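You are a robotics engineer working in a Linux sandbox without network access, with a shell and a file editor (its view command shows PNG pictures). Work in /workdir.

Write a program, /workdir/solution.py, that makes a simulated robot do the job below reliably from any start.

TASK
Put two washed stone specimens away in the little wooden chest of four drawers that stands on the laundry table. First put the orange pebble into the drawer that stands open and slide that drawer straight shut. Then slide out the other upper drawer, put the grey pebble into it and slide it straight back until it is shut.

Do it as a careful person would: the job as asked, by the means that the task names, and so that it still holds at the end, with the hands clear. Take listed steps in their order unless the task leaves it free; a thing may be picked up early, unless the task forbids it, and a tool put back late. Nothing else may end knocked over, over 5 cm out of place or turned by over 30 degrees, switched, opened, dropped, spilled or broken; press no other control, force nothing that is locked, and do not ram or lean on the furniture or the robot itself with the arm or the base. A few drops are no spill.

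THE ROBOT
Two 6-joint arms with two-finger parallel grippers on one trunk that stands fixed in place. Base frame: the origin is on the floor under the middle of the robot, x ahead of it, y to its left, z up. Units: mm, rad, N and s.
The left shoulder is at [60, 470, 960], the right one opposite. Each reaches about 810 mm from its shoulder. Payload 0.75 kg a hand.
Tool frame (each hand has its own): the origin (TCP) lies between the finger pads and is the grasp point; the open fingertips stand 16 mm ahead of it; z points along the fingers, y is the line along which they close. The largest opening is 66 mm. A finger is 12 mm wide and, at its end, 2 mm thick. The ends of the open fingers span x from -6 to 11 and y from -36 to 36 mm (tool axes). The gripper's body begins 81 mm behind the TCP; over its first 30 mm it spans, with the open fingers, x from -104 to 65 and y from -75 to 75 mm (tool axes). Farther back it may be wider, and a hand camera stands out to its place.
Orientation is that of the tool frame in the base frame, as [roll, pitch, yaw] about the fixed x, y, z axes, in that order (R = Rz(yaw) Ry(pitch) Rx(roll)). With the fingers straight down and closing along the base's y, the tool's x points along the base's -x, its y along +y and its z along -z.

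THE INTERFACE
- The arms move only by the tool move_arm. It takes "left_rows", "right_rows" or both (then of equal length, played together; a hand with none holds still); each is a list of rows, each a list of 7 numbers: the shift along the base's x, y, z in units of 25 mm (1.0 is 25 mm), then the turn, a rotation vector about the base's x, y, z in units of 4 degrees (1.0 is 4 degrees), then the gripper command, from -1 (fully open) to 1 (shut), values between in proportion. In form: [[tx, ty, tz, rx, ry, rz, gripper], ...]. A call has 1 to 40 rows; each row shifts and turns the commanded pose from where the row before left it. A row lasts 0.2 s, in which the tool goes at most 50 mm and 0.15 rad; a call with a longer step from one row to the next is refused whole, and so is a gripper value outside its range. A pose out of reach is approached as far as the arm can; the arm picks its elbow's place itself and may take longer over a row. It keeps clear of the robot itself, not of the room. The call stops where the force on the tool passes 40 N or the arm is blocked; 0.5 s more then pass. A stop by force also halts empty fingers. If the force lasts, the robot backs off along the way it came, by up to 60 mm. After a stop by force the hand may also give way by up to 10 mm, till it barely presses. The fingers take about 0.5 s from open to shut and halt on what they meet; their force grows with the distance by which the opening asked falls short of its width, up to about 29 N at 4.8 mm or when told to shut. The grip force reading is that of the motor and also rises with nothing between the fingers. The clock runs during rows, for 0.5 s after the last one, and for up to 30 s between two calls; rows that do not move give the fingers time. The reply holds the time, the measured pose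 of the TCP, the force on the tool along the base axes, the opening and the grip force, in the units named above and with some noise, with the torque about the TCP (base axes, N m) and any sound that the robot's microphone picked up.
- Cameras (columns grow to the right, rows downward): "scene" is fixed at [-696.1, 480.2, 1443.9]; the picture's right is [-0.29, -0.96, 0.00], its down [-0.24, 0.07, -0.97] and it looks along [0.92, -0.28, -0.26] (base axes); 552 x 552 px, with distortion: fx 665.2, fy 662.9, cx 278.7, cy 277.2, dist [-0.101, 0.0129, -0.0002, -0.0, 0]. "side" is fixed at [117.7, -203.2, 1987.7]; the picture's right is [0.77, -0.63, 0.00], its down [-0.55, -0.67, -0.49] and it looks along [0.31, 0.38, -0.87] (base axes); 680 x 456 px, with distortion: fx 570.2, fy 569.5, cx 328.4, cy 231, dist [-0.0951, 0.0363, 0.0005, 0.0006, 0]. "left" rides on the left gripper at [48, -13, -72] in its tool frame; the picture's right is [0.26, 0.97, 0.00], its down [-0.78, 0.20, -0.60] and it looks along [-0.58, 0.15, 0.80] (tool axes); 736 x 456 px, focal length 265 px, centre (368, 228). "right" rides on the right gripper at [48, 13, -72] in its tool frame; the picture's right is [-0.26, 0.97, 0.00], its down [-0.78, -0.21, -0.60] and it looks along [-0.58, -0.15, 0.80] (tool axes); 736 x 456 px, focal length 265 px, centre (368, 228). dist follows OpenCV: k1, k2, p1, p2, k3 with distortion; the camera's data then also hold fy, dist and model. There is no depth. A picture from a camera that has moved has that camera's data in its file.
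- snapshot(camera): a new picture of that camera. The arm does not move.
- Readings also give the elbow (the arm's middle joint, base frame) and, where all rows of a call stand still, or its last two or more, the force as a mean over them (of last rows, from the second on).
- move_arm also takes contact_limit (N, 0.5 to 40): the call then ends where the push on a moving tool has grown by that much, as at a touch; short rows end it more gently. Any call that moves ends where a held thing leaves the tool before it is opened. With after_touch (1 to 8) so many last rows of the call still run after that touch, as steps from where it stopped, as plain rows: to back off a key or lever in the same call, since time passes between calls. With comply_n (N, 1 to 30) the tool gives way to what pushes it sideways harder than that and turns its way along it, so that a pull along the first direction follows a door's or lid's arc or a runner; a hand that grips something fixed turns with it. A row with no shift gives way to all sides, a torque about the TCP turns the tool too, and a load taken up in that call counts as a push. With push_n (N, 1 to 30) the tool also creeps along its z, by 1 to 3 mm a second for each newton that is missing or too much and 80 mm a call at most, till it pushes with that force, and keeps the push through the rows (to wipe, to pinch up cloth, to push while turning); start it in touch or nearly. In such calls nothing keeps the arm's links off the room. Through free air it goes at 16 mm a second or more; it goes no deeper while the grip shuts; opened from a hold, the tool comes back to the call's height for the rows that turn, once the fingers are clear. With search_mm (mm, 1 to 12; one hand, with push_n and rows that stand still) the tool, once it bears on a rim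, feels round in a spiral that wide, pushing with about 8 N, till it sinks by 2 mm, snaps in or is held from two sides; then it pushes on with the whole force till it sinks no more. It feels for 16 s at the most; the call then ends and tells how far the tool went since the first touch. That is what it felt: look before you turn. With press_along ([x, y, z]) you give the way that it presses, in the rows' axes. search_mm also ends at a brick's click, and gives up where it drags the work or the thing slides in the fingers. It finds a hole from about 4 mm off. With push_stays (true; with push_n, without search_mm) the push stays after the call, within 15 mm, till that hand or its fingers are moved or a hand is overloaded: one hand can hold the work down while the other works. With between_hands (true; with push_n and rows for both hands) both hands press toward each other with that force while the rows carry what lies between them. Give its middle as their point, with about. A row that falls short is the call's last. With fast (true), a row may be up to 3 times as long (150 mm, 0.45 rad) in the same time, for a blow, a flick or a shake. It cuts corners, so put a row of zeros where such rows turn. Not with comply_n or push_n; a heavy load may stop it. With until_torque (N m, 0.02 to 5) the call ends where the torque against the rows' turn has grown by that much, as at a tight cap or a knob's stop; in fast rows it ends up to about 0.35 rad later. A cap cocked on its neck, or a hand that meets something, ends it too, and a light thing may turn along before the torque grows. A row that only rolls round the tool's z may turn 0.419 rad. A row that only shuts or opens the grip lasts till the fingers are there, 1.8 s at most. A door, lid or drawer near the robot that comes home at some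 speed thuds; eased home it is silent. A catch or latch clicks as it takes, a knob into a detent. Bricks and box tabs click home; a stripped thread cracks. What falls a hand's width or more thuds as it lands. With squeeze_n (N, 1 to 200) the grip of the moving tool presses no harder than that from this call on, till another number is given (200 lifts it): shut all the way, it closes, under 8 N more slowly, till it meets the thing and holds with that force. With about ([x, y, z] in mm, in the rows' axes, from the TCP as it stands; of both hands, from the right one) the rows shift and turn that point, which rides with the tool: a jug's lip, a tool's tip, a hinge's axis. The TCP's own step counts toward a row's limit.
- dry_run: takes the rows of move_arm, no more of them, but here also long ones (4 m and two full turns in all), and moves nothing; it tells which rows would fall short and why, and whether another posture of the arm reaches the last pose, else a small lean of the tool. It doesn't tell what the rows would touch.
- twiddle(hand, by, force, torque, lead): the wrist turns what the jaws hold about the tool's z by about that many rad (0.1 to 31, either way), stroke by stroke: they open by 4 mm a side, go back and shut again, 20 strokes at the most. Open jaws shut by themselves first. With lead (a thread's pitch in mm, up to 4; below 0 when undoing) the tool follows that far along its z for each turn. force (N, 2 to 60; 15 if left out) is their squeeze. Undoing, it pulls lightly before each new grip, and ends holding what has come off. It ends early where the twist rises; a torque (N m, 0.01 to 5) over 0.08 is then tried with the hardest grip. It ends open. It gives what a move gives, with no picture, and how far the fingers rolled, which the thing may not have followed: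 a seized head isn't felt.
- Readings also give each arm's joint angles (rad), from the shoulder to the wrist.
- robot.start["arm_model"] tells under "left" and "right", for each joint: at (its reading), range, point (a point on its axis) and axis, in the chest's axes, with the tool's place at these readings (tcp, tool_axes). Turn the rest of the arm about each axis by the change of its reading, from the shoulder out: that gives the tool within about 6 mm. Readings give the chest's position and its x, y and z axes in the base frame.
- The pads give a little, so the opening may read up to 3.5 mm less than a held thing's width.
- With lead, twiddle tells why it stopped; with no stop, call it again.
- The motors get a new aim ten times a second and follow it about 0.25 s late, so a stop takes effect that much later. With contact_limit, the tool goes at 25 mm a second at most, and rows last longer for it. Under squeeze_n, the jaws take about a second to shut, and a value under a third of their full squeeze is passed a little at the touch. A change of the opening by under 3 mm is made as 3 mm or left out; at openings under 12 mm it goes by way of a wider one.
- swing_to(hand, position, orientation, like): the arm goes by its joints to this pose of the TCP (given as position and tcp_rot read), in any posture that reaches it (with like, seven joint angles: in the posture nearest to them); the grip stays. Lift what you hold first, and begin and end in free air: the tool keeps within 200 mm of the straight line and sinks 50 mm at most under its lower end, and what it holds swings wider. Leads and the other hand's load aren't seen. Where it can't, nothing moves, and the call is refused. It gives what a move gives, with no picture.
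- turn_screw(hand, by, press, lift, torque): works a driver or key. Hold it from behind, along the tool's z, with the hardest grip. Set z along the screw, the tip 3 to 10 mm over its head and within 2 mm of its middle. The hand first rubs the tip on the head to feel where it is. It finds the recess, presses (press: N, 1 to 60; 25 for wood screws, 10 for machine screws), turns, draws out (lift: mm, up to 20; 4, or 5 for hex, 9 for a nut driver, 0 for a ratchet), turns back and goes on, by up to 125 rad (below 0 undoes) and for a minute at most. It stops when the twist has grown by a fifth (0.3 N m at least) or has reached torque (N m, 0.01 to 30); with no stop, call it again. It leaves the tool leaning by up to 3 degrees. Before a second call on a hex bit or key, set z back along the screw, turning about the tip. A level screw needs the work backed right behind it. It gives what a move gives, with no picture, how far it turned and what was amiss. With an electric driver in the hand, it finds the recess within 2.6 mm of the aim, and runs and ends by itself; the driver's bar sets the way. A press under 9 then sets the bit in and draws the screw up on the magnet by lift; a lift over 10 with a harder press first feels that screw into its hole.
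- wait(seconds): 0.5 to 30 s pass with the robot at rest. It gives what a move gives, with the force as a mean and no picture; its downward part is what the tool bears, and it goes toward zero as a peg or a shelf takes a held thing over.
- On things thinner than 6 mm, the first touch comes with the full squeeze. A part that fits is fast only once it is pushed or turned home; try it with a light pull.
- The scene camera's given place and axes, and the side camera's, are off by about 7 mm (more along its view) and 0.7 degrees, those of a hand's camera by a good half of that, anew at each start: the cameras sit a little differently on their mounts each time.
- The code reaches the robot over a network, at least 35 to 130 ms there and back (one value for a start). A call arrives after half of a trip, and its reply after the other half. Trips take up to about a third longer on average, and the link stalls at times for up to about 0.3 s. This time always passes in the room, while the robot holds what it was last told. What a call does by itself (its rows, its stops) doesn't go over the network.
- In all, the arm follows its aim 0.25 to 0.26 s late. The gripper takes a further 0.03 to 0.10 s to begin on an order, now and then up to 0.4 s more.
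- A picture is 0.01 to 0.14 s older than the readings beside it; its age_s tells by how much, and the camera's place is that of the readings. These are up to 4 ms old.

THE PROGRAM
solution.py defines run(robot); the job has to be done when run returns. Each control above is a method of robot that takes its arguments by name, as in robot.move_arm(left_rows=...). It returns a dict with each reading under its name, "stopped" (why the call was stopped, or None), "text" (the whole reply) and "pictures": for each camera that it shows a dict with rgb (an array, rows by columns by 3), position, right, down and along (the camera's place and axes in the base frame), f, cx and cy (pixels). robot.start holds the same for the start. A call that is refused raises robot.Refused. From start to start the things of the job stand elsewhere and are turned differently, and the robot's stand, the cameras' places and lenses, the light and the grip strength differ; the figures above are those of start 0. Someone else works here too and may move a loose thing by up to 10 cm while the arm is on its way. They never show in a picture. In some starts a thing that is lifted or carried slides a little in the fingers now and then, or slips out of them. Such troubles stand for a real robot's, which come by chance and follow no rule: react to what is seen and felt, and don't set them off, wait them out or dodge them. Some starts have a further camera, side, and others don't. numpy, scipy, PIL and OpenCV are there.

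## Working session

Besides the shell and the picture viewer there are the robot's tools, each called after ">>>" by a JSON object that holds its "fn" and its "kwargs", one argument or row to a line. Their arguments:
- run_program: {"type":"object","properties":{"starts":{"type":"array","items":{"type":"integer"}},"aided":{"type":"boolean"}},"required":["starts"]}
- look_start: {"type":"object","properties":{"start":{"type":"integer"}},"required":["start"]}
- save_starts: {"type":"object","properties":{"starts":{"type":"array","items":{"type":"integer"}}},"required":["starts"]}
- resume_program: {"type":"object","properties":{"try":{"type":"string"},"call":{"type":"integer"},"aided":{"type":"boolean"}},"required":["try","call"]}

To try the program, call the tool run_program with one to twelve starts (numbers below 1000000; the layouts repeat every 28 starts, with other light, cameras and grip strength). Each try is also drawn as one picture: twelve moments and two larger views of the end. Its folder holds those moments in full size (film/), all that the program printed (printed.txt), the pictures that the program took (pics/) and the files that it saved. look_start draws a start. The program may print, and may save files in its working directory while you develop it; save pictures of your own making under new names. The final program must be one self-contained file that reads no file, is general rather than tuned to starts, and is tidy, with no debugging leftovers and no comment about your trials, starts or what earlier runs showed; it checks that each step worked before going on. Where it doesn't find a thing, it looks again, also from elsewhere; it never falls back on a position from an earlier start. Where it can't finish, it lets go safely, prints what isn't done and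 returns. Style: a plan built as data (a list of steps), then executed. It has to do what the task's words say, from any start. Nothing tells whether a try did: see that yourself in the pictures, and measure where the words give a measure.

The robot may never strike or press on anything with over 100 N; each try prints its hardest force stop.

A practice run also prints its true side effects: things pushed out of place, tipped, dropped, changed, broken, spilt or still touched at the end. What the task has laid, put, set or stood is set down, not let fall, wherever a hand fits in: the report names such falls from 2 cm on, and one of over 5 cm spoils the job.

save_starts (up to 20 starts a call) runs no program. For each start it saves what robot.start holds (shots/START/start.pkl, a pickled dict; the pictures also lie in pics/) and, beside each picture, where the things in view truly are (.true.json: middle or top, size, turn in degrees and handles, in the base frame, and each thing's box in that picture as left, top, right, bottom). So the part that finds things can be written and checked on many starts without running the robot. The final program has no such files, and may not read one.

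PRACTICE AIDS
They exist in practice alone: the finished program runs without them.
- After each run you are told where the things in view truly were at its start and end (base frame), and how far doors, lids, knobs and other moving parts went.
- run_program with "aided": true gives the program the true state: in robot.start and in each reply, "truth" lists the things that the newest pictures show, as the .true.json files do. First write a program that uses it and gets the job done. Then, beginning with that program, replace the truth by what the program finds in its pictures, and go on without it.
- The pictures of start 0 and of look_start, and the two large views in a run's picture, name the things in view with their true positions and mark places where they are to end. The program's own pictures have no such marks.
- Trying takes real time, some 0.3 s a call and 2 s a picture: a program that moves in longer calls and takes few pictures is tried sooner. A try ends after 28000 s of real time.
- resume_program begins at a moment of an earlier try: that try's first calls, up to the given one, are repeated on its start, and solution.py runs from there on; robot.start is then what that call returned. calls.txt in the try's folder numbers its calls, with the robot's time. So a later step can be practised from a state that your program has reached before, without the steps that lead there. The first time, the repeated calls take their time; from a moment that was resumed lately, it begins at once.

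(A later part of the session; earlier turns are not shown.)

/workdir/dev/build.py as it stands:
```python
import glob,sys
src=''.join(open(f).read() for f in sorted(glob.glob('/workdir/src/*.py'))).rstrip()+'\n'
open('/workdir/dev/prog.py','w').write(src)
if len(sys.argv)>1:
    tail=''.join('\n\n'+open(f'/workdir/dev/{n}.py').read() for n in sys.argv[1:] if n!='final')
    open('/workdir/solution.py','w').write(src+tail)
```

>>> {"fn": "run_program", "kwargs": {
  "starts": [0,1,4,6]
}}

```text
start 0: the program ran to its end; ended at 291 s after 173 calls; force stops 0; side effects: none; picture: runs/010_start0/film.png
truly, at the start (base frame, mm): agate pebble middle [370.0, 155.0, 910.0], turned 155.0 degrees; upper right drawer of the little chest top [553.0, 66.0, 980.0], turned -90.0 degrees; little chest upper right drawer middle [552.0, 66.0, 1001.0], slid to 55.0 (shut 0.0, open 55.0); little chest upper left drawer middle [607.0, 173.0, 1001.0], slid to 0.0 (shut 0.0, open 55.0); granite pebble middle [395.0, 313.0, 915.0], turned -36.0 degrees; upper left drawer of the little chest top [608.0, 173.0, 980.0], turned -90.0 degrees; spray bottle trigger middle [350.0, -403.0, 1125.0], turned to -0.0 degrees (shut 0.0, open 20.0); spray bottle middle [350.0, -440.0, 1035.0], turned -90.0 degrees; iron heat dial middle [650.0, -315.0, 979.0], turned to 0.0 degrees (shut 0.0, open 270.0); fuse box cover middle [330.0, 634.0, 1357.0], turned to -0.0 degrees (shut 0.0, open 100.0); iron middle [650.0, -300.0, 976.0], turned -90.0 degrees; little chest middle [613.0, 120.0, 975.0], turned -90.0 degrees; fuse box main breaker middle [214.0, 650.0, 1381.0], turned to 28.0 degrees (shut -28.0, open 28.0); fuse box sockets breaker middle [258.0, 655.0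, 1379.0], turned to 28.0 degrees (shut -28.0, open 28.0)
truly, at the end (base frame, mm): upper right drawer of the little chest top [623.0, 57.0, 980.0], turned -86.0 degrees; little chest upper right drawer middle [623.0, 57.0, 1001.0], slid to 0.0 (shut 0.0, open 55.0); little chest upper left drawer middle [561.0, 160.0, 1001.0], slid to 55.0 (shut 0.0, open 55.0); granite pebble middle [395.0, 313.0, 915.0], turned -36.0 degrees; upper left drawer of the little chest top [561.0, 160.0, 980.0], turned -86.0 degrees; spray bottle trigger middle [350.0, -403.0, 1125.0], turned to -0.0 degrees (shut 0.0, open 20.0); spray bottle middle [350.0, -440.0, 1035.0], turned -90.0 degrees; fuse box cover middle [330.0, 634.0, 1357.0], turned to -0.0 degrees (shut 0.0, open 100.0); fuse box sockets breaker middle [258.0, 655.0, 1379.0], turned to 28.0 degrees (shut -28.0, open 28.0); fuse box lights breaker middle [240.0, 655.0, 1379.0], turned to 28.0 degrees (shut -28.0, open 28.0); fuse box main breaker middle [214.0, 650.0, 1381.0], turned to 28.0 degrees (shut -28.0, open 28.0)
truly, parts that move: little chest upper right drawer slides from 0 (shut) to 55 (open) mm: 55 at the start, -0 to 55 on the way, 0 at the end; little chest upper left drawer slides from 0 (shut) to 55 (open) mm: 0 at the start, 0 to 55 on the way, 55 at the end; spray bottle trigger turns from 0 (shut) to 20 (open) degrees: -0 at the start, -0 to -0 on the way, -0 at the end; iron heat dial turns from 0 (shut) to 270 (open) degrees: 0 at the start, 0 to 0 on the way, 0 at the end; fuse box cover turns from 0 (shut) to 100 (open) degrees: -0 at the start, -0 to -0 on the way, -0 at the end; fuse box main breaker turns from -28 (shut) to 28 (open) degrees: 28 at the start, 28 to 28 on the way, 28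 at the end; fuse box sockets breaker turns from -28 (shut) to 28 (open) degrees: 28 at the start, 28 to 28 on the way, 28 at the end; little chest lower left drawer slides from 0 (shut) to 55 (open) mm: 0 at the start, 0 to 0 on the way, 0 at the end
put the grey pebble into it: the grey pebble is no longer where it was seen
put the grey pebble into it: the grey pebble is no longer where it was seen
put the grey pebble into it: the grey pebble is no longer where it was seen
put the grey pebble into it: the grey pebble is no longer where it was seen
put the grey pebble into it: the grey pebble is no longer where it was seen
Not done: put the grey pebble into it; slide it shut
real 899 s

start 1: the program ran to its end; ended at 244 s after 129 calls; force stops 0; side effects: none; picture: runs/010_start1/film.png
truly, at the start (base frame, mm): agate pebble middle [369.0, 18.0, 910.0], turned -86.0 degrees; upper right drawer of the little chest top [553.0, 16.0, 980.0], turned -90.0 degrees; little chest upper right drawer middle [552.0, 16.0, 1001.0], slid to 55.0 (shut 0.0, open 55.0); little chest upper left drawer middle [607.0, 123.0, 1001.0], slid to 0.0 (shut 0.0, open 55.0); granite pebble middle [358.0, 186.0, 915.0], turned -103.0 degrees; spray bottle trigger middle [350.0, -453.0, 1125.0], turned to -0.0 degrees (shut 0.0, open 20.0); spray bottle middle [350.0, -490.0, 1035.0], turned -90.0 degrees; fuse box cover middle [330.0, 584.0, 1357.0], turned to -0.0 degrees (shut 0.0, open 100.0); fuse box main breaker middle [214.0, 600.0, 1381.0], turned to 28.0 degrees (shut -28.0, open 28.0); iron heat dial middle [650.0, -365.0, 979.0], turned to 0.0 degrees (shut 0.0, open 270.0); iron middle [650.0, -350.0, 976.0], turned -90.0 degrees
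truly, at the end (base frame, mm): little chest upper right drawer middle [609.0, 15.0, 1001.0], slid to 0.0 (shut 0.0, open 55.0); little chest upper left drawer middle [553.0, 122.0, 1001.0], slid to 54.9 (shut 0.0, open 55.0); granite pebble middle [358.0, 186.0, 915.0], turned -103.0 degrees; upper left drawer of the little chest top [553.0, 122.0, 980.0], turned -89.0 degrees; spray bottle trigger middle [350.0, -453.0, 1125.0], turned to -0.0 degrees (shut 0.0, open 20.0); fuse box cover middle [330.0, 584.0, 1357.0], turned to -0.0 degrees (shut 0.0, open 100.0); spray bottle middle [350.0, -490.0, 1035.0], turned -90.0 degrees
truly, parts that move: little chest upper right drawer slides from 0 (shut) to 55 (open) mm: 55 at the start, -0 to 55 on the way, 0 at the end; little chest upper left drawer slides from 0 (shut) to 55 (open) mm: 0 at the start, 0 to 55 on the way, 54.9 at the end; spray bottle trigger turns from 0 (shut) to 20 (open) degrees: -0 at the start, -0 to -0 on the way, -0 at the end; fuse box cover turns from 0 (shut) to 100 (open) degrees: -0 at the start, -0 to -0 on the way, -0 at the end; fuse box main breaker turns from -28 (shut) to 28 (open) degrees: 28 at the start, 28 to 28 on the way, 28 at the end; iron heat dial turns from 0 (shut) to 270 (open) degrees: 0 at the start, 0 to 0 on the way, 0 at the end; little chest lower left drawer slides from 0 (shut) to 55 (open) mm: 0 at the start, 0 to 0 on the way, 0 at the end; little chest lower right drawer slides from 0 (shut) to 55 (open) mm: 0 at the start, 0 to 0 on the way, 0 at the end
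put the grey pebble into it: the grey pebble is no longer where it was seen
put the grey pebble into it: the grey pebble is no longer where it was seen
put the grey pebble into it: the grey pebble is no longer where it was seen
put the grey pebble into it: the left hand cannot get at the grey pebble
put the grey pebble into it: the left hand cannot get at the grey pebble
Not done: put the grey pebble into it; slide it shut
real 756 s

start 4: the program ran to its end; ended at 327 s after 174 calls; force stops 0; side effects: spray tipped; spray on the floor; spray was pushed out of place; picture: runs/010_start4/film.png
truly, at the start (base frame, mm): agate pebble middle [304.0, -62.0, 910.0], turned 110.0 degrees; upper right drawer of the little chest top [553.0, 116.0, 980.0], turned -90.0 degrees; little chest upper right drawer middle [552.0, 116.0, 1001.0], slid to 55.0 (shut 0.0, open 55.0); little chest upper left drawer middle [607.0, 223.0, 1001.0], slid to 0.0 (shut 0.0, open 55.0); granite pebble middle [336.0, 302.0, 915.0], turned 16.0 degrees; upper left drawer of the little chest top [608.0, 223.0, 980.0], turned -90.0 degrees; spray bottle trigger middle [350.0, -353.0, 1125.0], turned to -0.0 degrees (shut 0.0, open 20.0); spray bottle middle [350.0, -390.0, 1035.0], turned -90.0 degrees; fuse box cover middle [330.0, 684.0, 1357.0], turned to -0.0 degrees (shut 0.0, open 100.0); little chest middle [613.0, 170.0, 975.0], turned -90.0 degrees; little chest lower left drawer middle [607.0, 223.0, 933.0], slid to 0.0 (shut 0.0, open 55.0); iron heat dial middle [650.0, -265.0, 979.0], turned to 0.0 degrees (shut 0.0, open 270.0); mussel shell middle [489.0, -149.0, 910.0], turned -90.0 degrees
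truly, at the end (base frame, mm): upper right drawer of the little chest top [624.0, 107.0, 980.0], turned -90.0 degrees; little chest upper right drawer middle [623.0, 107.0, 1001.0], slid to 0.0 (shut 0.0, open 55.0); little chest upper left drawer middle [623.0, 214.0, 1001.0], slid to 0.0 (shut 0.0, open 55.0); upper left drawer of the little chest top [624.0, 214.0, 980.0], turned -90.0 degrees; fuse box cover middle [330.0, 684.0, 1357.0], turned to -0.0 degrees (shut 0.0, open 100.0)
truly, parts that move: little chest upper right drawer slides from 0 (shut) to 55 (open) mm: 55 at the start, -0 to 55 on the way, 0 at the end; little chest upper left drawer slides from 0 (shut) to 55 (open) mm: 0 at the start, 0 to 55 on the way, 0 at the end; spray bottle trigger turns from 0 (shut) to 20 (open) degrees: -0 at the start, -0 to -0 on the way, -0 at the end; fuse box cover turns from 0 (shut) to 100 (open) degrees: -0 at the start, -0 to -0 on the way, -0 at the end; little chest lower left drawer slides from 0 (shut) to 55 (open) mm: 0 at the start, 0 to 0 on the way, 0 at the end; iron heat dial turns from 0 (shut) to 270 (open) degrees: 0 at the start, 0 to 0 on the way, 0 at the end; little chest lower right drawer slides from 0 (shut) to 55 (open) mm: 0 at the start, 0 to 0 on the way, 0 at the end; buttons drawer slides from 0 (shut) to 122 (open) mm: 0 at the start, 0 to 0 on the way, 0 at the end
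  STOP call 21 stopped in row 14 (left hand): the held thing left the tool; the commanded pose is now the measured one
put the orange pebble into the open drawer: the left arm stopped: stopped in row 14 (left hand): the held thing left the tool; the commanded pose is now the measured one
Done: both pebbles are in their drawers, and the drawers are shut.
real 1043 s

start 6: the program ran to its end; ended at 126 s after 64 calls; force stops 0; side effects: none; picture: runs/010_start6/film.png
truly, at the start (base frame, mm): agate pebble middle [276.0, 73.0, 910.0], turned -32.0 degrees; upper right drawer of the little chest top [553.0, 116.0, 980.0], turned -90.0 degrees; little chest upper right drawer middle [552.0, 116.0, 1001.0], slid to 55.0 (shut 0.0, open 55.0); little chest upper left drawer middle [607.0, 223.0, 1001.0], slid to 0.0 (shut 0.0, open 55.0); granite pebble middle [439.0, 293.0, 915.0], turned 85.0 degrees; upper left drawer of the little chest top [608.0, 223.0, 980.0], turned -90.0 degrees; spray bottle trigger middle [350.0, -353.0, 1125.0], turned to -0.0 degrees (shut 0.0, open 20.0); spray bottle middle [350.0, -390.0, 1035.0], turned -90.0 degrees; little chest middle [613.0, 170.0, 975.0], turned -90.0 degrees; iron heat dial middle [650.0, -265.0, 979.0], turned to 0.0 degrees (shut 0.0, open 270.0); little chest lower left drawer middle [607.0, 223.0, 933.0], slid to 0.0 (shut 0.0, open 55.0)
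truly, at the end (base frame, mm): agate pebble middle [626.0, 113.0, 990.0], turned -38.0 degrees; upper right drawer of the little chest top [618.0, 117.0, 980.0], turned -90.0 degrees; little chest upper right drawer middle [617.0, 117.0, 1001.0], slid to -0.0 (shut 0.0, open 55.0); little chest upper left drawer middle [617.0, 224.0, 1001.0], slid to 0.0 (shut 0.0, open 55.0); granite pebble middle [439.0, 293.0, 915.0], turned 85.0 degrees; upper left drawer of the little chest top [617.0, 224.0, 980.0], turned -90.0 degrees; spray bottle trigger middle [350.0, -353.0, 1125.0], turned to -0.0 degrees (shut 0.0, open 20.0); spray bottle middle [350.0, -390.0, 1035.0], turned -90.0 degrees
truly, parts that move: little chest upper right drawer slides from 0 (shut) to 55 (open) mm: 55 at the start, -0 to 55 on the way, -0 at the end; little chest upper left drawer slides from 0 (shut) to 55 (open) mm: 0 at the start, 0 to 0 on the way, 0 at the end; spray bottle trigger turns from 0 (shut) to 20 (open) degrees: -0 at the start, -0 to -0 on the way, -0 at the end; iron heat dial turns from 0 (shut) to 270 (open) degrees: 0 at the start, 0 to 0 on the way, 0 at the end; little chest lower left drawer slides from 0 (shut) to 55 (open) mm: 0 at the start, 0 to 0 on the way, 0 at the end; little chest lower right drawer slides from 0 (shut) to 55 (open) mm: 0 at the start, 0 to 0 on the way, 0 at the end; laundry table left drawer slides from 0 (shut) to 270 (open) mm: 0 at the start, 0 to 0 on the way, 0 at the end; laundry table right drawer slides from 0 (shut) to 270 (open) mm: 0 at the start, 0 to 0 on the way, 0 at the end
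slide out the other upper drawer: the other hand cannot steady the chest
slide out the other upper drawer: the other hand cannot steady the chest
slide out the other upper drawer: the other hand cannot steady the chest
slide out the other upper drawer: the other hand cannot steady the chest
slide out the other upper drawer: the other hand cannot steady the chest
Not done: slide out the other upper drawer; put the grey pebble into it; slide it shut
real 356 s
```

```bash
cd /workdir
cut -c1-190 runs/010_start4/trace.txt | grep -v absorb
```

```text
[  0     0s] > survey_chest 
[  0     0s]  > find_chest  left [4..(35 0)]
[  9    13s]   - lock_chest  (view view view) [4..(35 0)] => True chest [571.6 166.6 900. ] yaw 0.0 o [-0.4 54.6]
[  9    13s]  < find_chest  left [4..(35 0)] => None chest [571.6 166.6 900. ] yaw 0.0 o [-0.4 54.6]
[  9    13s] < survey_chest  => None chest [571.6 166.6 900. ] yaw 0.0 o [-0.4 54.6]
[  9    13s] > stow  orange pebble open
[  9    13s]  - plan_descent left stone[ 1.5  0.  10. ][20.  34.5 34.5] 1 => (20.4 [32..pose[ 552.6  106.8 1021.5]t21]) 
[  9    13s]  - plan_descent right stone[ 1.5  0.  10. ][20.  34.5 34.5] 1 => (inf ()) 
[  9    13s]  > find_pebble  orange pebble left
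[  9    13s]   - leads  orange pebble [7..view] => ([301.1 -63.9 910. ] [407.8 342.8 910. ] [776.2 125.7 910. ]) 
[ 11    18s]   - spot  view orange pebble => stone[303.6 -61.  910. ][20.  30.6 36. ] 
[ 11    18s]  < find_pebble  orange pebble left => stone[303.6 -61.  910. ][20.  30.6 36. ] chest [571.6 166.6 900. ] yaw 0.0 o [-0.4 54.6]
[ 11    18s]  - plan_grasp left stone[303.6 -61.  910. ][20.  30.6 36. ] => pose[303.6 -60.7 920.2]t10 
[ 11    18s]  > pick  left orange pebble stone[303.6 -61.  910. ][20.  30.6 36. ]
[ 11    18s]   - plan_grasp left stone[303.6 -61.  910. ][20.  30.6 36. ] => pose[303.6 -60.7 920.2]t10 
[ 13    20s]   - spot  view orange pebble => stone[305.5 -60.  910. ][20.  30.6 36.8] 
[ 13    20s]   - plan_grasp left stone[305.5 -60.  910. ][20.  30.6 36.8] => pose[305.6 -59.8 920.2]t10 
[ 15    23s]   - spot  view orange pebble => stone[306.4 -59.4 910. ][20.  31.3 37.9] 
[ 19    29s]   - open_to left 0 => None lag [ 1.1  0.9 -2.8  0.1  0.1  0.1] w 30.1 F [-0.4, 2.5, -1.1] q2 0.78
[ 20    32s]  < pick  left orange pebble stone[303.6 -61.  910. ][20.  30.6 36. ] => None chest [571.6 166.6 900. ] yaw 0.0 o [-0.4 54.6]
[ 20    32s]  > lower_into  left 1
[ 21    35s]  ! lower_into  left 1 Trouble('the left arm stopped: stopped in row 14 (left hand): the held thing left the tool; the commanded pose is now the measured one')
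[ 21    35s] ! stow  orange pebble open Trouble('the left arm stopped: stopped in row 14 (left hand): the held thing left the tool; the commanded pose is now the measured one')
[ 22    36s] > stow  orange pebble open
[ 22    36s]  - plan_descent left stone[ 1.5  0.  10. ][20.  34.5 34.5] 1 => (20.4 [32..pose[ 552.6  106.8 1021.5]t21]) 
[ 22    36s]  - plan_descent right stone[ 1.5  0.  10. ][20.  34.5 34.5] 1 => (inf ()) 
[ 22    36s]  > find_pebble  orange pebble left
[ 22    36s]   - leads  orange pebble () => () 
[ 24    36s]   - leads  orange pebble (view view) => ([423.4  31.  910. ]) 
[ 26    39s]   - spot  view orange pebble => stone[427.2  30.5 910. ][20.  30.6 41.3] 
[ 26    39s]  < find_pebble  orange pebble left => stone[427.2  30.5 910. ][20.  30.6 41.3] chest [571.6 166.6 900. ] yaw 0.0 o [-0.4 54.6]
[ 26    39s]  - plan_grasp left stone[427.2  30.5 910. ][20.  30.6 41.3] => pose[427.3  31.7 920.1]t15 
[ 26    39s]  > pick  left orange pebble stone[427.2  30.5 910. ][20.  30.6 41.3]
[ 26    39s]   - plan_grasp left stone[427.2  30.5 910. ][20.  30.6 41.3] => pose[427.3  31.7 920.1]t15 
[ 28    44s]   - spot  view orange pebble => stone[428.   31.1 910. ][20.  31.1 46.4] 
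[ 28    44s]   - plan_grasp left stone[428.   31.1 910. ][20.  31.1 46.4] => pose[426.9  31.7 920.1]t10 
[ 30    46s]   - spot  view orange pebble => stone[425.1  28.3 910. ][20.  32.1 37.2] 
[ 36    55s]   - open_to left 0 => None lag [ 0.5 -0.6 -0.5  0.2  0.2  0.1] w 29.8 F [10.5, -10.9, 0.0] q2 0.93
[ 37    58s]   - follow left free lag [ 0.5 -0.3  5.7 -0.5  0.  -0.1] w 29.8 F [2.0, -1.2, -8.3] q2 0.75
[ 37    58s]  < pick  left orange pebble stone[427.2  30.5 910. ][20.  30.6 41.3] => None chest [571.6 166.6 900. ] yaw 0.0 o [-0.4 54.6]
[ 37    58s]  > lower_into  left 1
[ 40    64s]   - check_chest  left => None chest [571.6 166.6 900.1] yaw -0.0 o [-0.4 54.6]
[ 40    64s]   - plan_descent left stone[ 1.5  0.  10. ][20.  32.1 37.2] 1 => (18.6 [33..pose[ 557.1  108.3 1019.4]t23]) 
[ 41    67s]   - follow left free lag [ 1.4 -0.6  1.4 -0.2 -0.2  0.1] w 29.5 F [-21.6, 18.8, -13.3] q2 0.55
[ 42    67s]   - check_chest  left => None chest [571.4 166.6 900. ] yaw -0.1 o [-0.4 54.7]
[ 42    67s]   - plan_descent left stone[ 1.5  0.  10. ][20.  32.1 37.2] 1 => (18.7 [33..pose[ 556.8  108.4 1019.4]t23]) 
[ 46    72s]   - follow left free lag [ 0.1 -1.7  1.3 -0.3  0.1 -0.1] w 29.5 F [24.6, -23.3, 10.5] q2 0.56
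[ 47    76s]   - follow left touch lag [-1.5  0.3  0.3 -0.2 -0.1 -0.3] w 29.5 F [-5.8, 4.6, -8.7] q2 0.49
[ 48    78s]   - open_to left 36.5 => None lag [-2.2 -0.3  0.5  0.  -0.  -0.4] w 36.4 F [11.6, -10.5, 1.1] q2 0.50
[ 49    82s]   - follow left free lag [-1.3  1.5 -7.3  0.7  0.6 -0. ] w 36.4 F [25.1, -21.2, 12.1] q2 0.48
[ 49    82s]  < lower_into  left 1 => None chest [571.4 166.6 900. ] yaw -0.1 o [-0.4 54.7]
[ 53    92s]  - look_into  left 1 => None chest [571.8 166.6 900. ] yaw 0.0 o [-0.4 54.6]
[ 53    92s] < stow  orange pebble open => None chest [571.8 166.6 900. ] yaw 0.0 o [-0.4 54.6]
[ 53    92s] > shut  open
[ 53    92s]  > slide  left arr 1 -7 18
[ 56   103s]   - check_chest  left => None chest [571.8 166.8 899.9] yaw -0.1 o [-0.4 54.6]
[ 58   105s]   - check_chest  left => None chest [571.6 166.8 900. ] yaw -0.1 o [-0.4 54.6]
[ 64   114s]   - open_to left 0 => None lag [ 0.7 -0.9  3.6 -0.1 -0.2 -0.3] w 10.9 F [-0.3, 1.8, 5.1] q2 1.50
[ 65   117s]   - follow left touch lag [ -1.9   0.  -14.2   0.6   1.3  -0.2] w 10.9 F [-12.9, 12.4, 6.5] q2 1.45
[ 66   117s]   - track_drawer  left 1 [ 529.8  113.  1007.4] => True chest [572.5 166.8 900. ] yaw 0.0 o [-0.4 33.8]
[ 67   119s]   - follow left touch lag [ -2.1   0.2 -13.8   0.7   1.4  -0.2] w 10.9 F [-13.8, 12.5, 6.5] q2 1.38
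[ 68   119s]   - track_drawer  left 1 [ 550.6  112.8 1007. ] => True chest [572.7 166.3 899.9] yaw 0.3 o [-0.4 16.7]
[ 69   122s]   - follow left touch lag [  1.1   3.  -12.6   1.    1.1   0.1] w 10.9 F [-15.7, 13.5, 6.3] q2 1.30
[ 70   122s]   - track_drawer  left 1 [ 567.9  109.9 1005.7] => True chest [576.  163.7 899.8] yaw 0.8 o [-0.4  0.8]
[ 71   123s]   - follow left touch lag [ 0.   0.2 -0.9  0.5 -0.2 -0.2] w 10.9 F [-2.2, 2.8, -8.7] q2 1.30
[ 72   125s]   - open_to left 34.0 => None lag [-1.1  1.5 -4.4  0.2  0.6 -0.1] w 34.0 F [1.3, -0.5, -5.7] q2 1.29
[ 74   127s]   - track_drawer  left 1 [ 567.9  109.6 1006.4] => True chest [575.6 163.  899.8] yaw 0.9 o [-0.4 -0.2]
[ 74   127s]  < slide  left arr 1 -7 18 => None chest [575.6 163.  899.8] yaw 0.9 o [-0.4 -0.2]
[ 74   127s] < shut  open => None chest [575.6 163.  899.8] yaw 0.9 o [-0.4 -0.2]
[ 74   127s] > slide_out  other
[ 77   142s]  - follow right free lag [-0.6 -2.7  2.8  0.2 -0.2  0.2] w 66.0 F [-15.9, -22.7, -11.2] q2 0.63
[ 79   145s]  - follow right free lag [-0.3  0.8  2.3  0.1 -0.2 -0.1] w 66.0 F [-6.9, -23.3, -11.7] q2 0.56
[ 82   147s]  - plan_press right pose[577.8 166.8 899.9]t180 => pose[ 586.    73.1 1064.3]t75 
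[ 84   154s]  - follow right free lag [-0.4  0.8  2.4  0.2  0.  -0.2] w 30.0 F [16.2, 17.9, -0.3] q2 0.73
[ 85   156s]  > slide  left arr 0 60.0 8
[ 87   162s]   - check_chest  left => None chest [577.6 166.6 899.9] yaw 1.4 o [-0.4 -0.2]
[ 89   164s]   - check_chest  left => None chest [577.4 166.6 899.9] yaw 1.4 o [-0.4 -0.2]
[ 92   169s]   - open_to left 0 => None lag [-0.9 -0.   0.2  0.1 -0.1 -0.3] w 10.9 F [-8.9, 8.6, 0.0] q2 1.63
[ 93   172s]   - follow left touch lag [-2.1 -0.2 -7.4  0.2  1.  -0. ] w 10.9 F [17.3, -9.6, 2.2] q2 1.72
[ 94   172s]   - track_drawer  left 0 [ 549.   219.8 1010.5] => True chest [577.2 166.6 899.9] yaw 1.4 o [20.7 -0.2]
[ 95   174s]   - follow left touch lag [-1.7  0.1 -6.9  0.1  0.8 -0.2] w 10.9 F [16.1, -8.9, 1.4] q2 1.78
[ 96   174s]   - track_drawer  left 0 [ 528.5  219.1 1010. ] => True chest [577.  166.4 899.8] yaw 1.8 o [38.1 -0.2]
[ 97   176s]   - follow left touch lag [-2.5 -0.1 -5.2  0.1  0.8 -0.1] w 10.9 F [16.5, -9.8, 1.6] q2 1.84
[ 98   176s]   - track_drawer  left 0 [ 509.2  218.8 1008.2] => True chest [574.8 166.2 899.8] yaw 1.8 o [56.3 -0.2]
[ 99   178s]   - follow left touch lag [-0.2 -0.  -0.8  0.2  0.2 -0.1] w 10.9 F [7.0, -8.6, -7.1] q2 1.84
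[100   180s]   - open_to left 34.0 => None lag [-0.5 -0.4 -1.7  0.3  0.3 -0.1] w 34.0 F [4.7, -6.4, -3.5] q2 1.84
[102   182s]   - track_drawer  left 0 [ 509.5  218.8 1009. ] => True chest [577.  166.4 899.8] yaw 1.7 o [55.3 -0.2]
[102   182s]  < slide  left arr 0 60.0 8 => None chest [577.  166.4 899.8] yaw 1.7 o [55.3 -0.2]
[103   185s] < slide_out  other => None chest [577.  166.4 899.8] yaw 1.7 o [55.3 -0.2]
[103   185s] > stow  grey pebble other
[103   185s]  - plan_descent left stone[ 1.5  0.  10. ][29.  35.5 35.5] 0 => (13.1 [34..pose[ 550.   218.5 1017.5]t4]) 
[103   185s]  - plan_descent right stone[ 1.5  0.  10. ][29.  35.5 35.5] 0 => (inf ()) 
[103   185s]  > find_pebble  grey pebble left
[103   185s]   - leads  grey pebble [8..view] => () 
[105   185s]   - leads  grey pebble [5..view] => ([ 789.3 -443.6  914.3] [ 301.  -436.4  914.3] [ 274.9 -387.   914.3]) 
[107   197s]   - follow right free lag [ 0.3  1.8 -2.6  0.4 -0.2  0.3] w 30.0 F [-23.2, 0.3, -7.7] q2 0.57
[108   197s]   - spot  view grey pebble => None 
[110   202s]   - spot  view grey pebble => None 
[113   214s]   - spot  view grey pebble => None 
[115   218s]   - spot  view grey pebble => None 
[115   218s]   - leads  grey pebble (view) => () 
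[117   221s]   - spot  view grey pebble => None 
[117   221s]   - leads  grey pebble (view) => () 
[118   224s]   - follow left free lag [-2.5  1.1 -3.   0.3  0.4 -0.3] w 66.0 F [1.8, -3.0, 7.5] q2 0.67
[119   224s]   - spot  view grey pebble => None 
[119   224s]   - leads  grey pebble (view) => () 
[121   226s]   - spot  view grey pebble => None 
[121   226s]   - leads  grey pebble (view) => () 
[123   231s]   - spot  view grey pebble => stone[337.9 302.2 914.3][29.  29.7 33.8] 
[123   231s]  < find_pebble  grey pebble left => stone[337.9 302.2 914.3][29.  29.7 33.8] chest [577.  166.4 899.8] yaw 1.7 o [55.3 -0.2]
[123   231s]  - plan_grasp left stone[337.9 302.2 914.3][29.  29.7 33.8] => pose[339.4 302.3 924.3]t0 
[123   231s]  > pick  left grey pebble stone[337.9 302.2 914.3][29.  29.7 33.8]
[123   231s]   - plan_grasp left stone[337.9 302.2 914.3][29.  29.7 33.8] => pose[339.4 302.3 924.3]t0 
[125   234s]   - spot  view grey pebble => stone[338.4 301.8 914.3][28.7 29.  34.4] 
[125   234s]   - plan_grasp left stone[338.4 301.8 914.3][28.7 29.  34.4] => pose[339.8 302.4 924.3]t0 
[127   236s]   - spot  view grey pebble => stone[338.5 301.7 914.3][29.  29.5 34.4] 
[130   242s]   - open_to left 0 => None lag [ 0.3 -0.6  0.6  0.   0.2 -0.3] w 33.1 F [-0.6, 0.3, 7.3] q2 2.05
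[131   244s]  < pick  left grey pebble stone[337.9 302.2 914.3][29.  29.7 33.8] => None chest [577.  166.4 899.8] yaw 1.7 o [55.3 -0.2]
[131   244s]  > lower_into  left 0
[134   248s]   - check_chest  left => None chest [577.1 166.1 899.8] yaw 1.6 o [54.8 -0.3]
[134   248s]   - plan_descent left stone[ 1.5 -0.  10. ][29.  29.5 34.4] 0 => (7.1 [37..pose[ 550.6  218.2 1011.5]t3]) 
[136   252s]   - check_chest  left => None chest [577.4 166.1 899.7] yaw 1.5 o [54.4 -0.3]
[136   252s]   - plan_descent left stone[ 1.5 -0.  10. ][29.  29.5 34.4] 0 => (7.1 [37..pose[ 551.   218.3 1011.4]t3]) 
[138   258s]   - follow left touch lag [ 1.6 -0.1  6.3 -0.5 -0.4 -0.1] w 33.0 F [7.9, -4.4, 6.9] q2 0.59
[139   260s]   - open_to left 40.0 => None lag [ 2.  -0.4  6.1 -0.5 -0.6 -0.3] w 39.4 F [-17.1, 8.1, -8.1] q2 0.58
[140   265s]  < lower_into  left 0 => None chest [577.4 166.1 899.7] yaw 1.5 o [54.4 -0.3]
[144   274s]  - look_into  left 0 => None chest [577.6 165.1 899.7] yaw 1.4 o [54.4 -0.3]
[144   274s] < stow  grey pebble other => None chest [577.6 165.1 899.7] yaw 1.4 o [54.4 -0.3]
[144   274s] > shut  other
[144   274s]  > slide  left arr 0 -7 18
[147   286s]   - check_chest  left => None chest [577.  165.5 899.7] yaw 1.6 o [54.4 -0.3]
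[149   288s]   - check_chest  left => None chest [576.8 165.7 899.7] yaw 1.7 o [54.4 -0.3]
[151   291s]   - open_to left 0 => None lag [-0.3  0.3 -0.9  0.4 -0.   0.1] w 10.9 F [-10.4, 9.5, 0.1] q2 1.82
[152   294s]   - follow left touch lag [  0.    0.1 -18.1   0.9   1.9  -0.1] w 10.9 F [-13.5, 8.0, 11.0] q2 1.78
[153   294s]   - track_drawer  left 0 [ 531.9  218.  1011.1] => True chest [577.1 165.4 899.7] yaw 2.1 o [34.7 -0.3]
[154   297s]   - follow left touch lag [ -1.9   0.1 -18.2   0.8   1.8  -0.1] w 10.9 F [-14.5, 9.2, 8.9] q2 1.70
[155   297s]   - track_drawer  left 0 [ 554.3  218.5 1011.2] => True chest [578.2 165.4 899.7] yaw 2.4 o [15.5 -0.3]
[156   299s]   - follow left touch lag [ -0.6   1.5 -17.5   0.6   1.7   0.2] w 10.9 F [-18.1, 10.1, 8.2] q2 1.63
[157   299s]   - track_drawer  left 0 [ 573.4  217.7 1010.5] => True chest [583.5 164.1 899.7] yaw 1.5 o [ 2.1 -0.3]
[158   301s]   - follow left touch lag [ 0.2  0.4 -0.3  0.1 -0.3  0.1] w 10.9 F [-1.0, 3.1, -9.9] q2 1.63
[159   303s]   - open_to left 34.0 => None lag [-1.1  0.7 -4.2  0.3  0.1 -0. ] w 34.0 F [0.4, 0.8, -7.6] q2 1.62
[161   305s]   - track_drawer  left 0 [ 573.2  217.4 1010.8] => True chest [582.2 163.6 899.7] yaw 1.1 o [ 3.9 -0.3]
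[161   305s]  < slide  left arr 0 -7 18 => None chest [582.2 163.6 899.7] yaw 1.1 o [ 3.9 -0.3]
[161   305s]  > slide  left arr 0 -7 26
[163   307s]   - check_chest  left => None chest [582.1 163.5 899.7] yaw 1.1 o [ 4.1 -0.3]
[165   309s]   - check_chest  left => None chest [582.  163.4 899.7] yaw 1.2 o [ 3.9 -0.3]
[167   313s]   - open_to left 0 => None lag [-1.  -0.1  0.8 -0.2  0.1  0.1] w 10.9 F [-11.8, 9.6, -0.6] q2 1.63
[168   315s]   - follow left touch lag [ -0.3   2.  -19.9   0.6   1.7   0.2] w 10.9 F [-18.3, 9.7, 10.0] q2 1.62
[169   315s]   - track_drawer  left 0 [ 578.8  215.  1004.8] => True chest [589.9 161.3 899.6] yaw 1.0 o [ 0.1 -0.3]
[170   317s]   - follow left touch lag [-0.1  0.2 -0.3  0.  -0.1 -0.1] w 10.9 F [3.7, -1.0, -6.6] q2 1.62
[171   319s]   - open_to left 34.0 => None lag [-0.5  0.9 -1.5  0.1  0.1  0.2] w 34.0 F [7.0, -5.5, -4.3] q2 1.62
[173   321s]   - track_drawer  left 0 [ 578.9  214.8 1005. ] => True chest [588.9 160.8 899.6] yaw 0.5 o [ 0.3 -0.3]
[173   321s]  < slide  left arr 0 -7 26 => None chest [588.9 160.8 899.6] yaw 0.5 o [ 0.3 -0.3]
[173   321s] < shut  other => None chest [588.9 160.8 899.6] yaw 0.5 o [ 0.3 -0.3]
```

View /workdir/runs/010_start4/film.png

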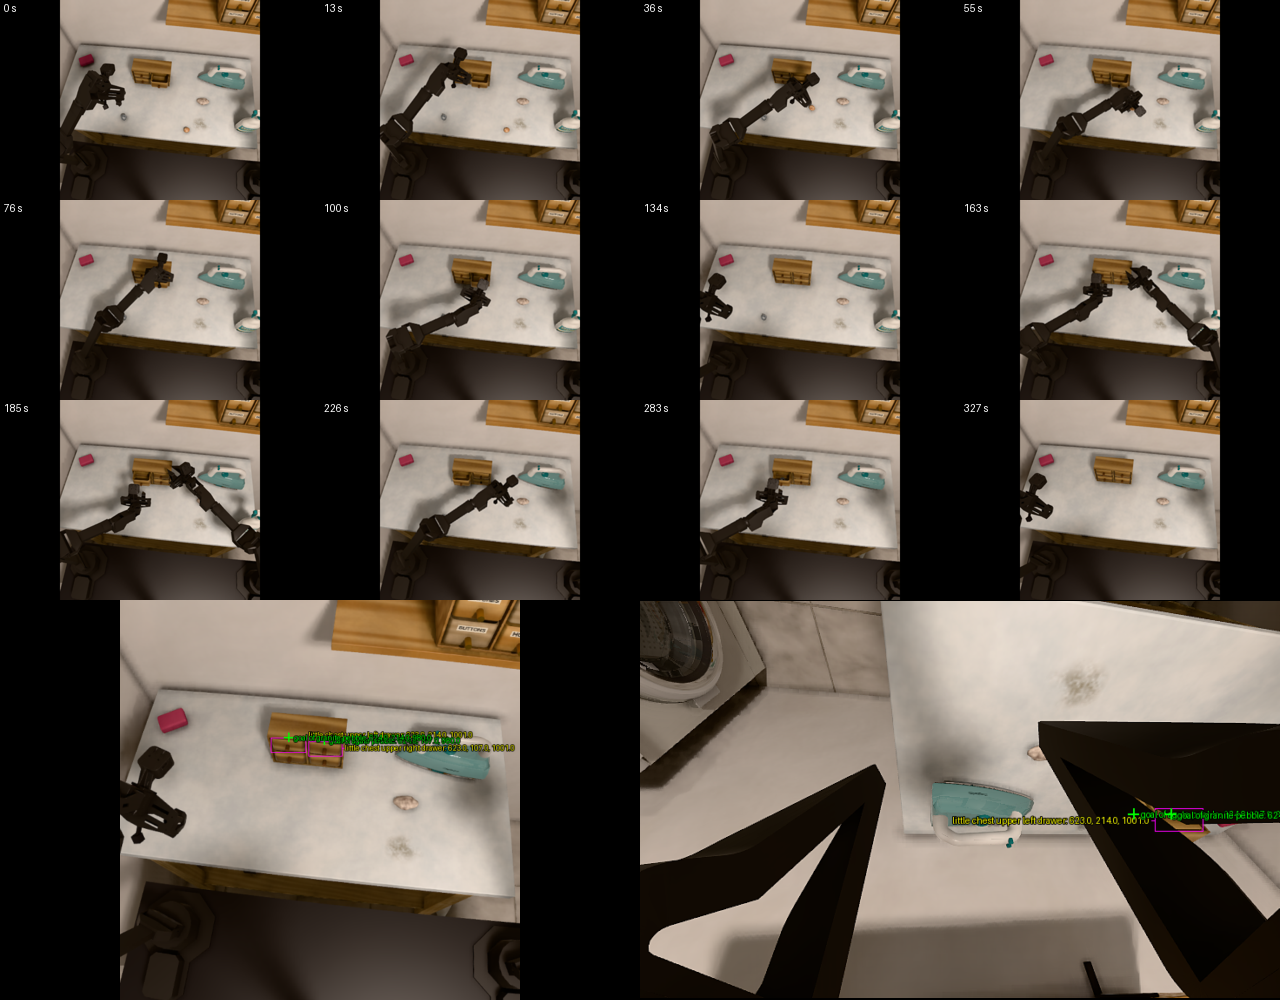

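```bash
cd /workdir && for s in 0 1; do echo == $s; cut -c1-170 runs/010_start$s/trace.txt | grep -v absorb | sed -n '/> stow  grey/,$p' | grep -E 'spot|leads' | head -14; done; for s in 0 1 6; do echo == $s; cut -c1-170 runs/010_start$s/trace.txt | grep -E 'touch|track_dr|open_to|plan_press|< slide ' | head -34; done
```

```text
== 0
[116   202s]   - leads  grey pebble [8..view] => ([540.  152.  915.8]) 
[119   214s]   - spot  view grey pebble => None 
[121   214s]   - leads  grey pebble [5..view] => ([391.  307.8 915.8] [540.  152.  915.8]) 
[123   218s]   - spot  view grey pebble => None 
[125   222s]   - spot  view grey pebble => None 
[127   226s]   - spot  view grey pebble => None 
[127   226s]   - leads  grey pebble (view) => () 
[129   229s]   - spot  view grey pebble => None 
[129   229s]   - leads  grey pebble (view) => () 
[131   232s]   - spot  view grey pebble => None 
[131   232s]   - leads  grey pebble (view) => () 
[133   235s]   - spot  view grey pebble => None 
[133   235s]   - leads  grey pebble (view) => () 
[135   239s]   - spot  view grey pebble => None 
== 1
[ 85   156s]   - leads  grey pebble [8..view] => ([ 705.7 -163.1  915.1]) 
[ 88   168s]   - spot  view grey pebble => None 
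[ 90   168s]   - leads  grey pebble [5..view] => ([361.5 182.4 915.1] [ 690.6 -144.9  915.1] [361.1 410.5 915.1]) 
[ 93   177s]   - spot  view grey pebble => None 
[ 96   186s]   - spot  view grey pebble => None 
[ 99   195s]   - spot  view grey pebble => None 
[101   198s]   - spot  view grey pebble => stone[360.3 182.8 915.1][28.7 29.  31. ] 
[103   201s]   - spot  view grey pebble => stone[360.1 183.  915.1][26.4 29.  33.3] 
[105   203s]   - spot  view grey pebble => None 
[106   204s]   - leads  grey pebble (view) => ([357.3 182.1 915.1]) 
[108   206s]   - spot  view grey pebble => stone[359.7 182.9 915.1][27.  29.  33.4] 
[110   208s]   - spot  view grey pebble => stone[360.  182.8 915.1][26.8 29.  32.8] 
[112   210s]   - spot  view grey pebble => None 
[113   211s]   - leads  grey pebble (view) => ([357.4 182.5 915.1]) 
== 0
[ 18    30s]   - open_to left 0 => None lag [ 0.3 -0.4  0.9 -0.4 -0.   0.2] w 31.0 F [-2.1, 2.2, 6.4] q2 1.55
[ 26    45s]   - follow left touch lag [ 0.4  1.  -1.7  0.3  0.4  0.1] w 31.0 F [3.8, -4.6, 6.7] q2 0.53
[ 27    46s]   - open_to left 38.0 => None lag [-0.4  1.3  2.8 -0.2 -0.   0.1] w 37.8 F [9.4, -10.5, 8.4] q2 0.52
[ 43    83s]   - open_to left 0 => None lag [ 0.4  0.6 -0.1  0.3  0.1 -0. ] w 11.2 F [11.3, -15.7, -0.8] q2 1.27
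[ 44    86s]   - follow left touch lag [  0.2   0.2 -18.    1.2   1.4   0.4] w 11.2 F [-12.3, 12.9, 8.0] q2 1.23
[ 45    86s]   - track_drawer  left 1 [ 522.7   58.4 1011.7] => True chest [565.8 112.  900.5] yaw -0.3 o [-0.3 33.9]
[ 46    88s]   - follow left touch lag [ -2.4   0.2 -18.1   1.1   1.5   0.3] w 11.2 F [-6.7, 6.6, 9.7] q2 1.14
[ 47    88s]   - track_drawer  left 1 [ 545.8   58.2 1011.8] => True chest [566.6 111.5 900.6] yaw -0.0 o [-0.3 15. ]
[ 48    91s]   - follow left touch lag [  4.    2.2 -17.1   1.2   1.3   0.5] w 11.2 F [-18.5, 14.6, 6.7] q2 1.07
[ 49    91s]   - track_drawer  left 1 [ 559.9   56.1 1010.9] => True chest [569.3 109.6 900.6] yaw 0.5 o [-0.3  3.6]
[ 50    93s]   - follow left touch lag [-0.   0.1 -0.   0.4  0.1 -0.1] w 11.2 F [16.9, -21.6, 1.1] q2 1.07
[ 51    95s]   - open_to left 34.0 => None lag [ 0.5  0.3 -0.4  0.1  0.1  0. ] w 34.2 F [0.7, 2.0, -6.1] q2 1.07
[ 53    97s]   - track_drawer  left 1 [ 560.1   56.  1010.8] => True chest [569.4 109.4 900.6] yaw 0.4 o [-0.3  6.4]
[ 53    97s]  < slide  left arr 1 -7 18 => None chest [569.4 109.4 900.6] yaw 0.4 o [-0.3  6.4]
[ 62   108s]   - open_to left 0 => None lag [-0.  -0.8  0.5 -0.3 -0.1 -0.2] w 10.8 F [-10.1, 16.6, -0.1] q2 1.03
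[ 63   111s]   - follow left touch lag [  2.4   4.9 -22.2   1.1   2.    0.7] w 11.2 F [-17.3, 15.2, 7.4] q2 1.02
[ 64   111s]   - track_drawer  left 1 [ 564.9   50.2 1008. ] => True chest [577.4 103.8 900.6] yaw 2.2 o [-0.3  1.9]
[ 65   113s]   - follow left touch lag [-0.1  0.5 -0.3  0.3 -0.2  0.1] w 11.2 F [-4.4, 6.8, -9.5] q2 1.01
[ 66   114s]   - open_to left 34.0 => None lag [-0.2  1.2 -2.   0.3 -0.1  0.3] w 34.2 F [-0.3, 1.2, -6.2] q2 1.01
[ 68   117s]   - track_drawer  left 1 [ 564.9   49.4 1008.3] => True chest [577.5 103.3 900.6] yaw 2.2 o [-0.3  2.6]
[ 68   117s]  < slide  left arr 1 -7 26 => None chest [577.5 103.3 900.6] yaw 2.2 o [-0.3  2.6]
[ 78   130s]   - open_to left 0 => None lag [ 0.1  0.6 -0.7  0.4 -0.1  0. ] w 11.2 F [11.0, -14.3, 0.6] q2 0.86
[ 79   133s]   - follow left touch lag [  3.4   3.2 -28.8   1.5   2.6   0.4] w 11.2 F [-18.9, 17.3, 8.6] q2 0.91
[ 80   133s]   - track_drawer  left 1 [ 574.6   45.9 1006.8] => True chest [581.4 100.1 900.6] yaw 3.3 o [-0.3  2.1]
[ 81   135s]   - follow left touch lag [ 0.6 -0.1 -0.3  0.5 -0.4 -0.5] w 11.2 F [16.6, -22.7, 1.3] q2 0.90
[ 82   137s]   - open_to left 34.0 => None lag [ 0.7  0.1 -1.9  0.2 -0.2 -0.2] w 33.8 F [1.9, -1.0, -4.6] q2 0.90
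[ 84   140s]   - track_drawer  left 1 [ 574.1   46.  1007. ] => True chest [580.5  99.7 900.6] yaw 3.2 o [-0.3  1.2]
[ 84   140s]  < slide  left arr 1 -7 34 => None chest [580.5  99.7 900.6] yaw 3.2 o [-0.3  1.2]
[ 92   159s]  - plan_press right pose[585.9 106.5 901.1]t180 => pose[ 598.4   15.2 1066.5]t70 
[105   186s]   - open_to left 0 => None lag [ 0.9 -1.4  2.6 -0.  -0.5 -0.1] w 11.2 F [16.6, -15.9, 0.1] q2 1.40
[106   189s]   - follow left touch lag [-1.4 -1.4 -5.1  0.1  0.9 -0. ] w 11.2 F [17.8, -13.9, 1.2] q2 1.48
[107   189s]   - track_drawer  left 0 [ 554.3  159.2 1009.5] => True chest [584.9 107.1 901.2] yaw 3.6 o [18.1 -0. ]
[108   191s]   - follow left touch lag [-1.8 -1.6 -5.1  0.2  0.8 -0. ] w 11.2 F [16.2, -13.7, 1.5] q2 1.54
[109   191s]   - track_drawer  left 0 [ 534.6  157.9 1009.4] => True chest [585.2 107.  901.2] yaw 4.0 o [37. -0.]
== 1
[ 18    29s]   - open_to left 0 => None lag [0.  0.3 0.4 0.1 0.1 0.2] w 30.3 F [-4.1, 6.9, 4.4] q2 1.02
[ 29    46s]   - follow left touch lag [-0.7  0.  -3.4  0.6  0.2  0. ] w 30.3 F [-14.5, 16.6, -3.3] q2 0.49
[ 30    48s]   - open_to left 37.3 => None lag [-2.  -0.3 -3.2  0.4  0.5 -0.2] w 37.4 F [-2.9, 2.9, 2.3] q2 0.48
[ 43    80s]   - open_to left 0 => None lag [-0.3  0.2 -0.2  0.5 -0.2 -0.2] w 10.5 F [9.6, -12.4, 0.0] q2 1.18
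[ 44    84s]   - follow left touch lag [  0.6   0.2 -17.7   1.5   1.5   0.1] w 10.5 F [-11.9, 13.2, 6.7] q2 1.15
[ 45    84s]   - track_drawer  left 1 [ 527.8   14.2 1011.1] => True chest [571.8  68.1 900.1] yaw -0.1 o [-0.4 35.5]
[ 46    86s]   - follow left touch lag [  0.4   0.2 -17.6   1.5   1.5  -0. ] w 10.5 F [-12.7, 13.5, 7.0] q2 1.06
[ 47    86s]   - track_drawer  left 1 [ 548.7   14.1 1011.1] => True chest [572.   68.3 900. ] yaw -0.1 o [-0.4 18.4]
[ 48    88s]   - follow left touch lag [  3.7   2.4 -16.9   1.    1.2  -0.2] w 10.5 F [-18.5, 17.8, 4.5] q2 0.95
[ 49    88s]   - track_drawer  left 1 [ 566.    12.  1010.2] => True chest [574.   66.6 900. ] yaw 0.3 o [-0.4  0.1]
[ 50    90s]   - follow left touch lag [ 1.4 -1.  -0.5  0.1 -0.5 -0.7] w 10.5 F [-1.3, 3.3, -3.1] q2 0.94
[ 51    92s]   - open_to left 34.0 => None lag [ 1.2 -1.  -1.7 -0.  -0.1 -0.7] w 33.7 F [11.1, -16.1, -1.8] q2 0.94
[ 53    94s]   - track_drawer  left 1 [ 564.7   13.1 1010.6] => True chest [573.4  67.  900. ] yaw 0.1 o [-0.4 -1.1]
[ 53    94s]  < slide  left arr 1 -7 18 => None chest [573.4  67.  900. ] yaw 0.1 o [-0.4 -1.1]
[ 61   114s]  - plan_press right pose[578.   68.9 900.7]t180 => pose[ 595.4    6.8 1066.1]t70 
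[ 74   140s]   - open_to left 0 => None lag [-1.1  0.2 -1.7  0.   0.3  0.2] w 11.2 F [10.4, -12.0, -0.2] q2 1.31
[ 75   143s]   - follow left touch lag [-2.4 -0.2 -9.7  0.8  1.2  0.2] w 11.2 F [16.3, -14.4, 1.4] q2 1.40
[ 76   143s]   - track_drawer  left 0 [ 550.5  122.2 1013.6] => True chest [579.   68.9 900.7] yaw 1.2 o [17.4 -0.4]
[ 77   145s]   - follow left touch lag [-2.1 -0.  -9.6  0.8  1.2  0.1] w 11.2 F [15.5, -13.6, 0.6] q2 1.47
[ 78   145s]   - track_drawer  left 0 [ 530.1  121.8 1013.5] => False chest [579.   68.9 900.7] yaw 1.2 o [17.4 -0.4]
[ 79   148s]   - follow left touch lag [-4.4 -0.2 -8.7  0.6  1.5  0.1] w 11.2 F [21.8, -17.9, 0.4] q2 1.53
[ 80   148s]   - track_drawer  left 0 [ 512.3  121.7 1012.7] => True chest [577.6  69.3 900.6] yaw 0.5 o [55.2 -0.5]
[ 81   150s]   - follow left touch lag [-0.6  0.2 -0.7  0.5 -0.2 -0.2] w 11.2 F [5.1, -6.4, 0.3] q2 1.53
[ 82   151s]   - open_to left 34.0 => None lag [-1.6  0.3 -2.2  0.7  0.2 -0.2] w 34.0 F [6.9, -10.7, -3.3] q2 1.53
[ 84   154s]   - track_drawer  left 0 [ 512.9  121.4 1013.3] => True chest [577.9  68.9 900.6] yaw 1.1 o [55.1 -0.5]
[ 84   154s]  < slide  left arr 0 60.0 8 => None chest [577.9  68.9 900.6] yaw 1.1 o [55.1 -0.5]
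== 6
[ 18    30s]   - open_to left 0 => None lag [-0.4  0.3  0.2  0.   0.3 -0. ] w 31.6 F [1.6, -1.6, 7.6] q2 1.53
[ 27    47s]   - follow left touch lag [ 1.6 -1.6 -9.3  0.3  0.  -0.1] w 31.6 F [-9.6, 5.8, -5.7] q2 0.52
[ 28    49s]   - open_to left 38.6 => None lag [ 1.8 -0.1 -9.   0.7  0.1 -0.2] w 38.6 F [15.1, -13.8, 7.1] q2 0.53
[ 44    85s]   - open_to left 0 => None lag [-0.4 -0.3 -1.9  0.2 -0.1 -0.2] w 11.0 F [2.6, -7.5, -0.9] q2 1.49
[ 45    88s]   - follow left touch lag [ -1.2  -0.3 -18.7   0.8   2.    0.3] w 11.0 F [-14.3, 10.2, 8.8] q2 1.46
[ 46    88s]   - track_drawer  left 1 [ 530.6  114.9 1010.2] => True chest [576.2 170.  898.2] yaw -0.6 o [-0.2 38.7]
[ 47    90s]   - follow left touch lag [ -1.   -0.1 -18.8   0.8   1.9   0.3] w 11.0 F [-14.1, 11.0, 7.8] q2 1.39
[ 48    90s]   - track_drawer  left 1 [ 550.9  114.6 1010.2] => True chest [576.8 169.4 898.2] yaw -0.2 o [-0.2 20.8]
[ 49    93s]   - follow left touch lag [ -0.1   1.2 -18.4   1.    1.7   0.3] w 11.0 F [-18.6, 11.2, 8.0] q2 1.31
[ 50    93s]   - track_drawer  left 1 [ 570.5  113.1 1009.8] => True chest [582.3 168.2 898.2] yaw -0.3 o [-0.2  0. ]
[ 51    95s]   - follow left touch lag [-0.3  0.2 -0.4  0.2 -0.1 -0.1] w 11.0 F [1.9, -1.5, -1.0] q2 1.30
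[ 52    96s]   - open_to left 34.0 => None lag [-0.2  1.5 -2.2  0.2  0.2  0.2] w 34.0 F [3.1, -5.0, -4.5] q2 1.30
[ 54    99s]   - track_drawer  left 1 [ 570.9  112.6 1010. ] => True chest [582.8 168.1 898.2] yaw -0.2 o [-0.2  0.2]
[ 54    99s]  < slide  left arr 1 -7 18 => None chest [582.8 168.1 898.2] yaw -0.2 o [-0.2  0.2]
[ 62   119s]  - plan_press right pose[587.  172.5 899.1]t180 => None 
[ 64   126s]  - plan_press right pose[587.  172.5 899.1]t180 => None 
[ 64   126s]  - plan_press right pose[587.  172.5 899.1]t180 => None 
[ 64   126s]  - plan_press right pose[587.  172.5 899.1]t180 => None 
[ 64   126s]  - plan_press right pose[587.  172.5 899.1]t180 => None 
```

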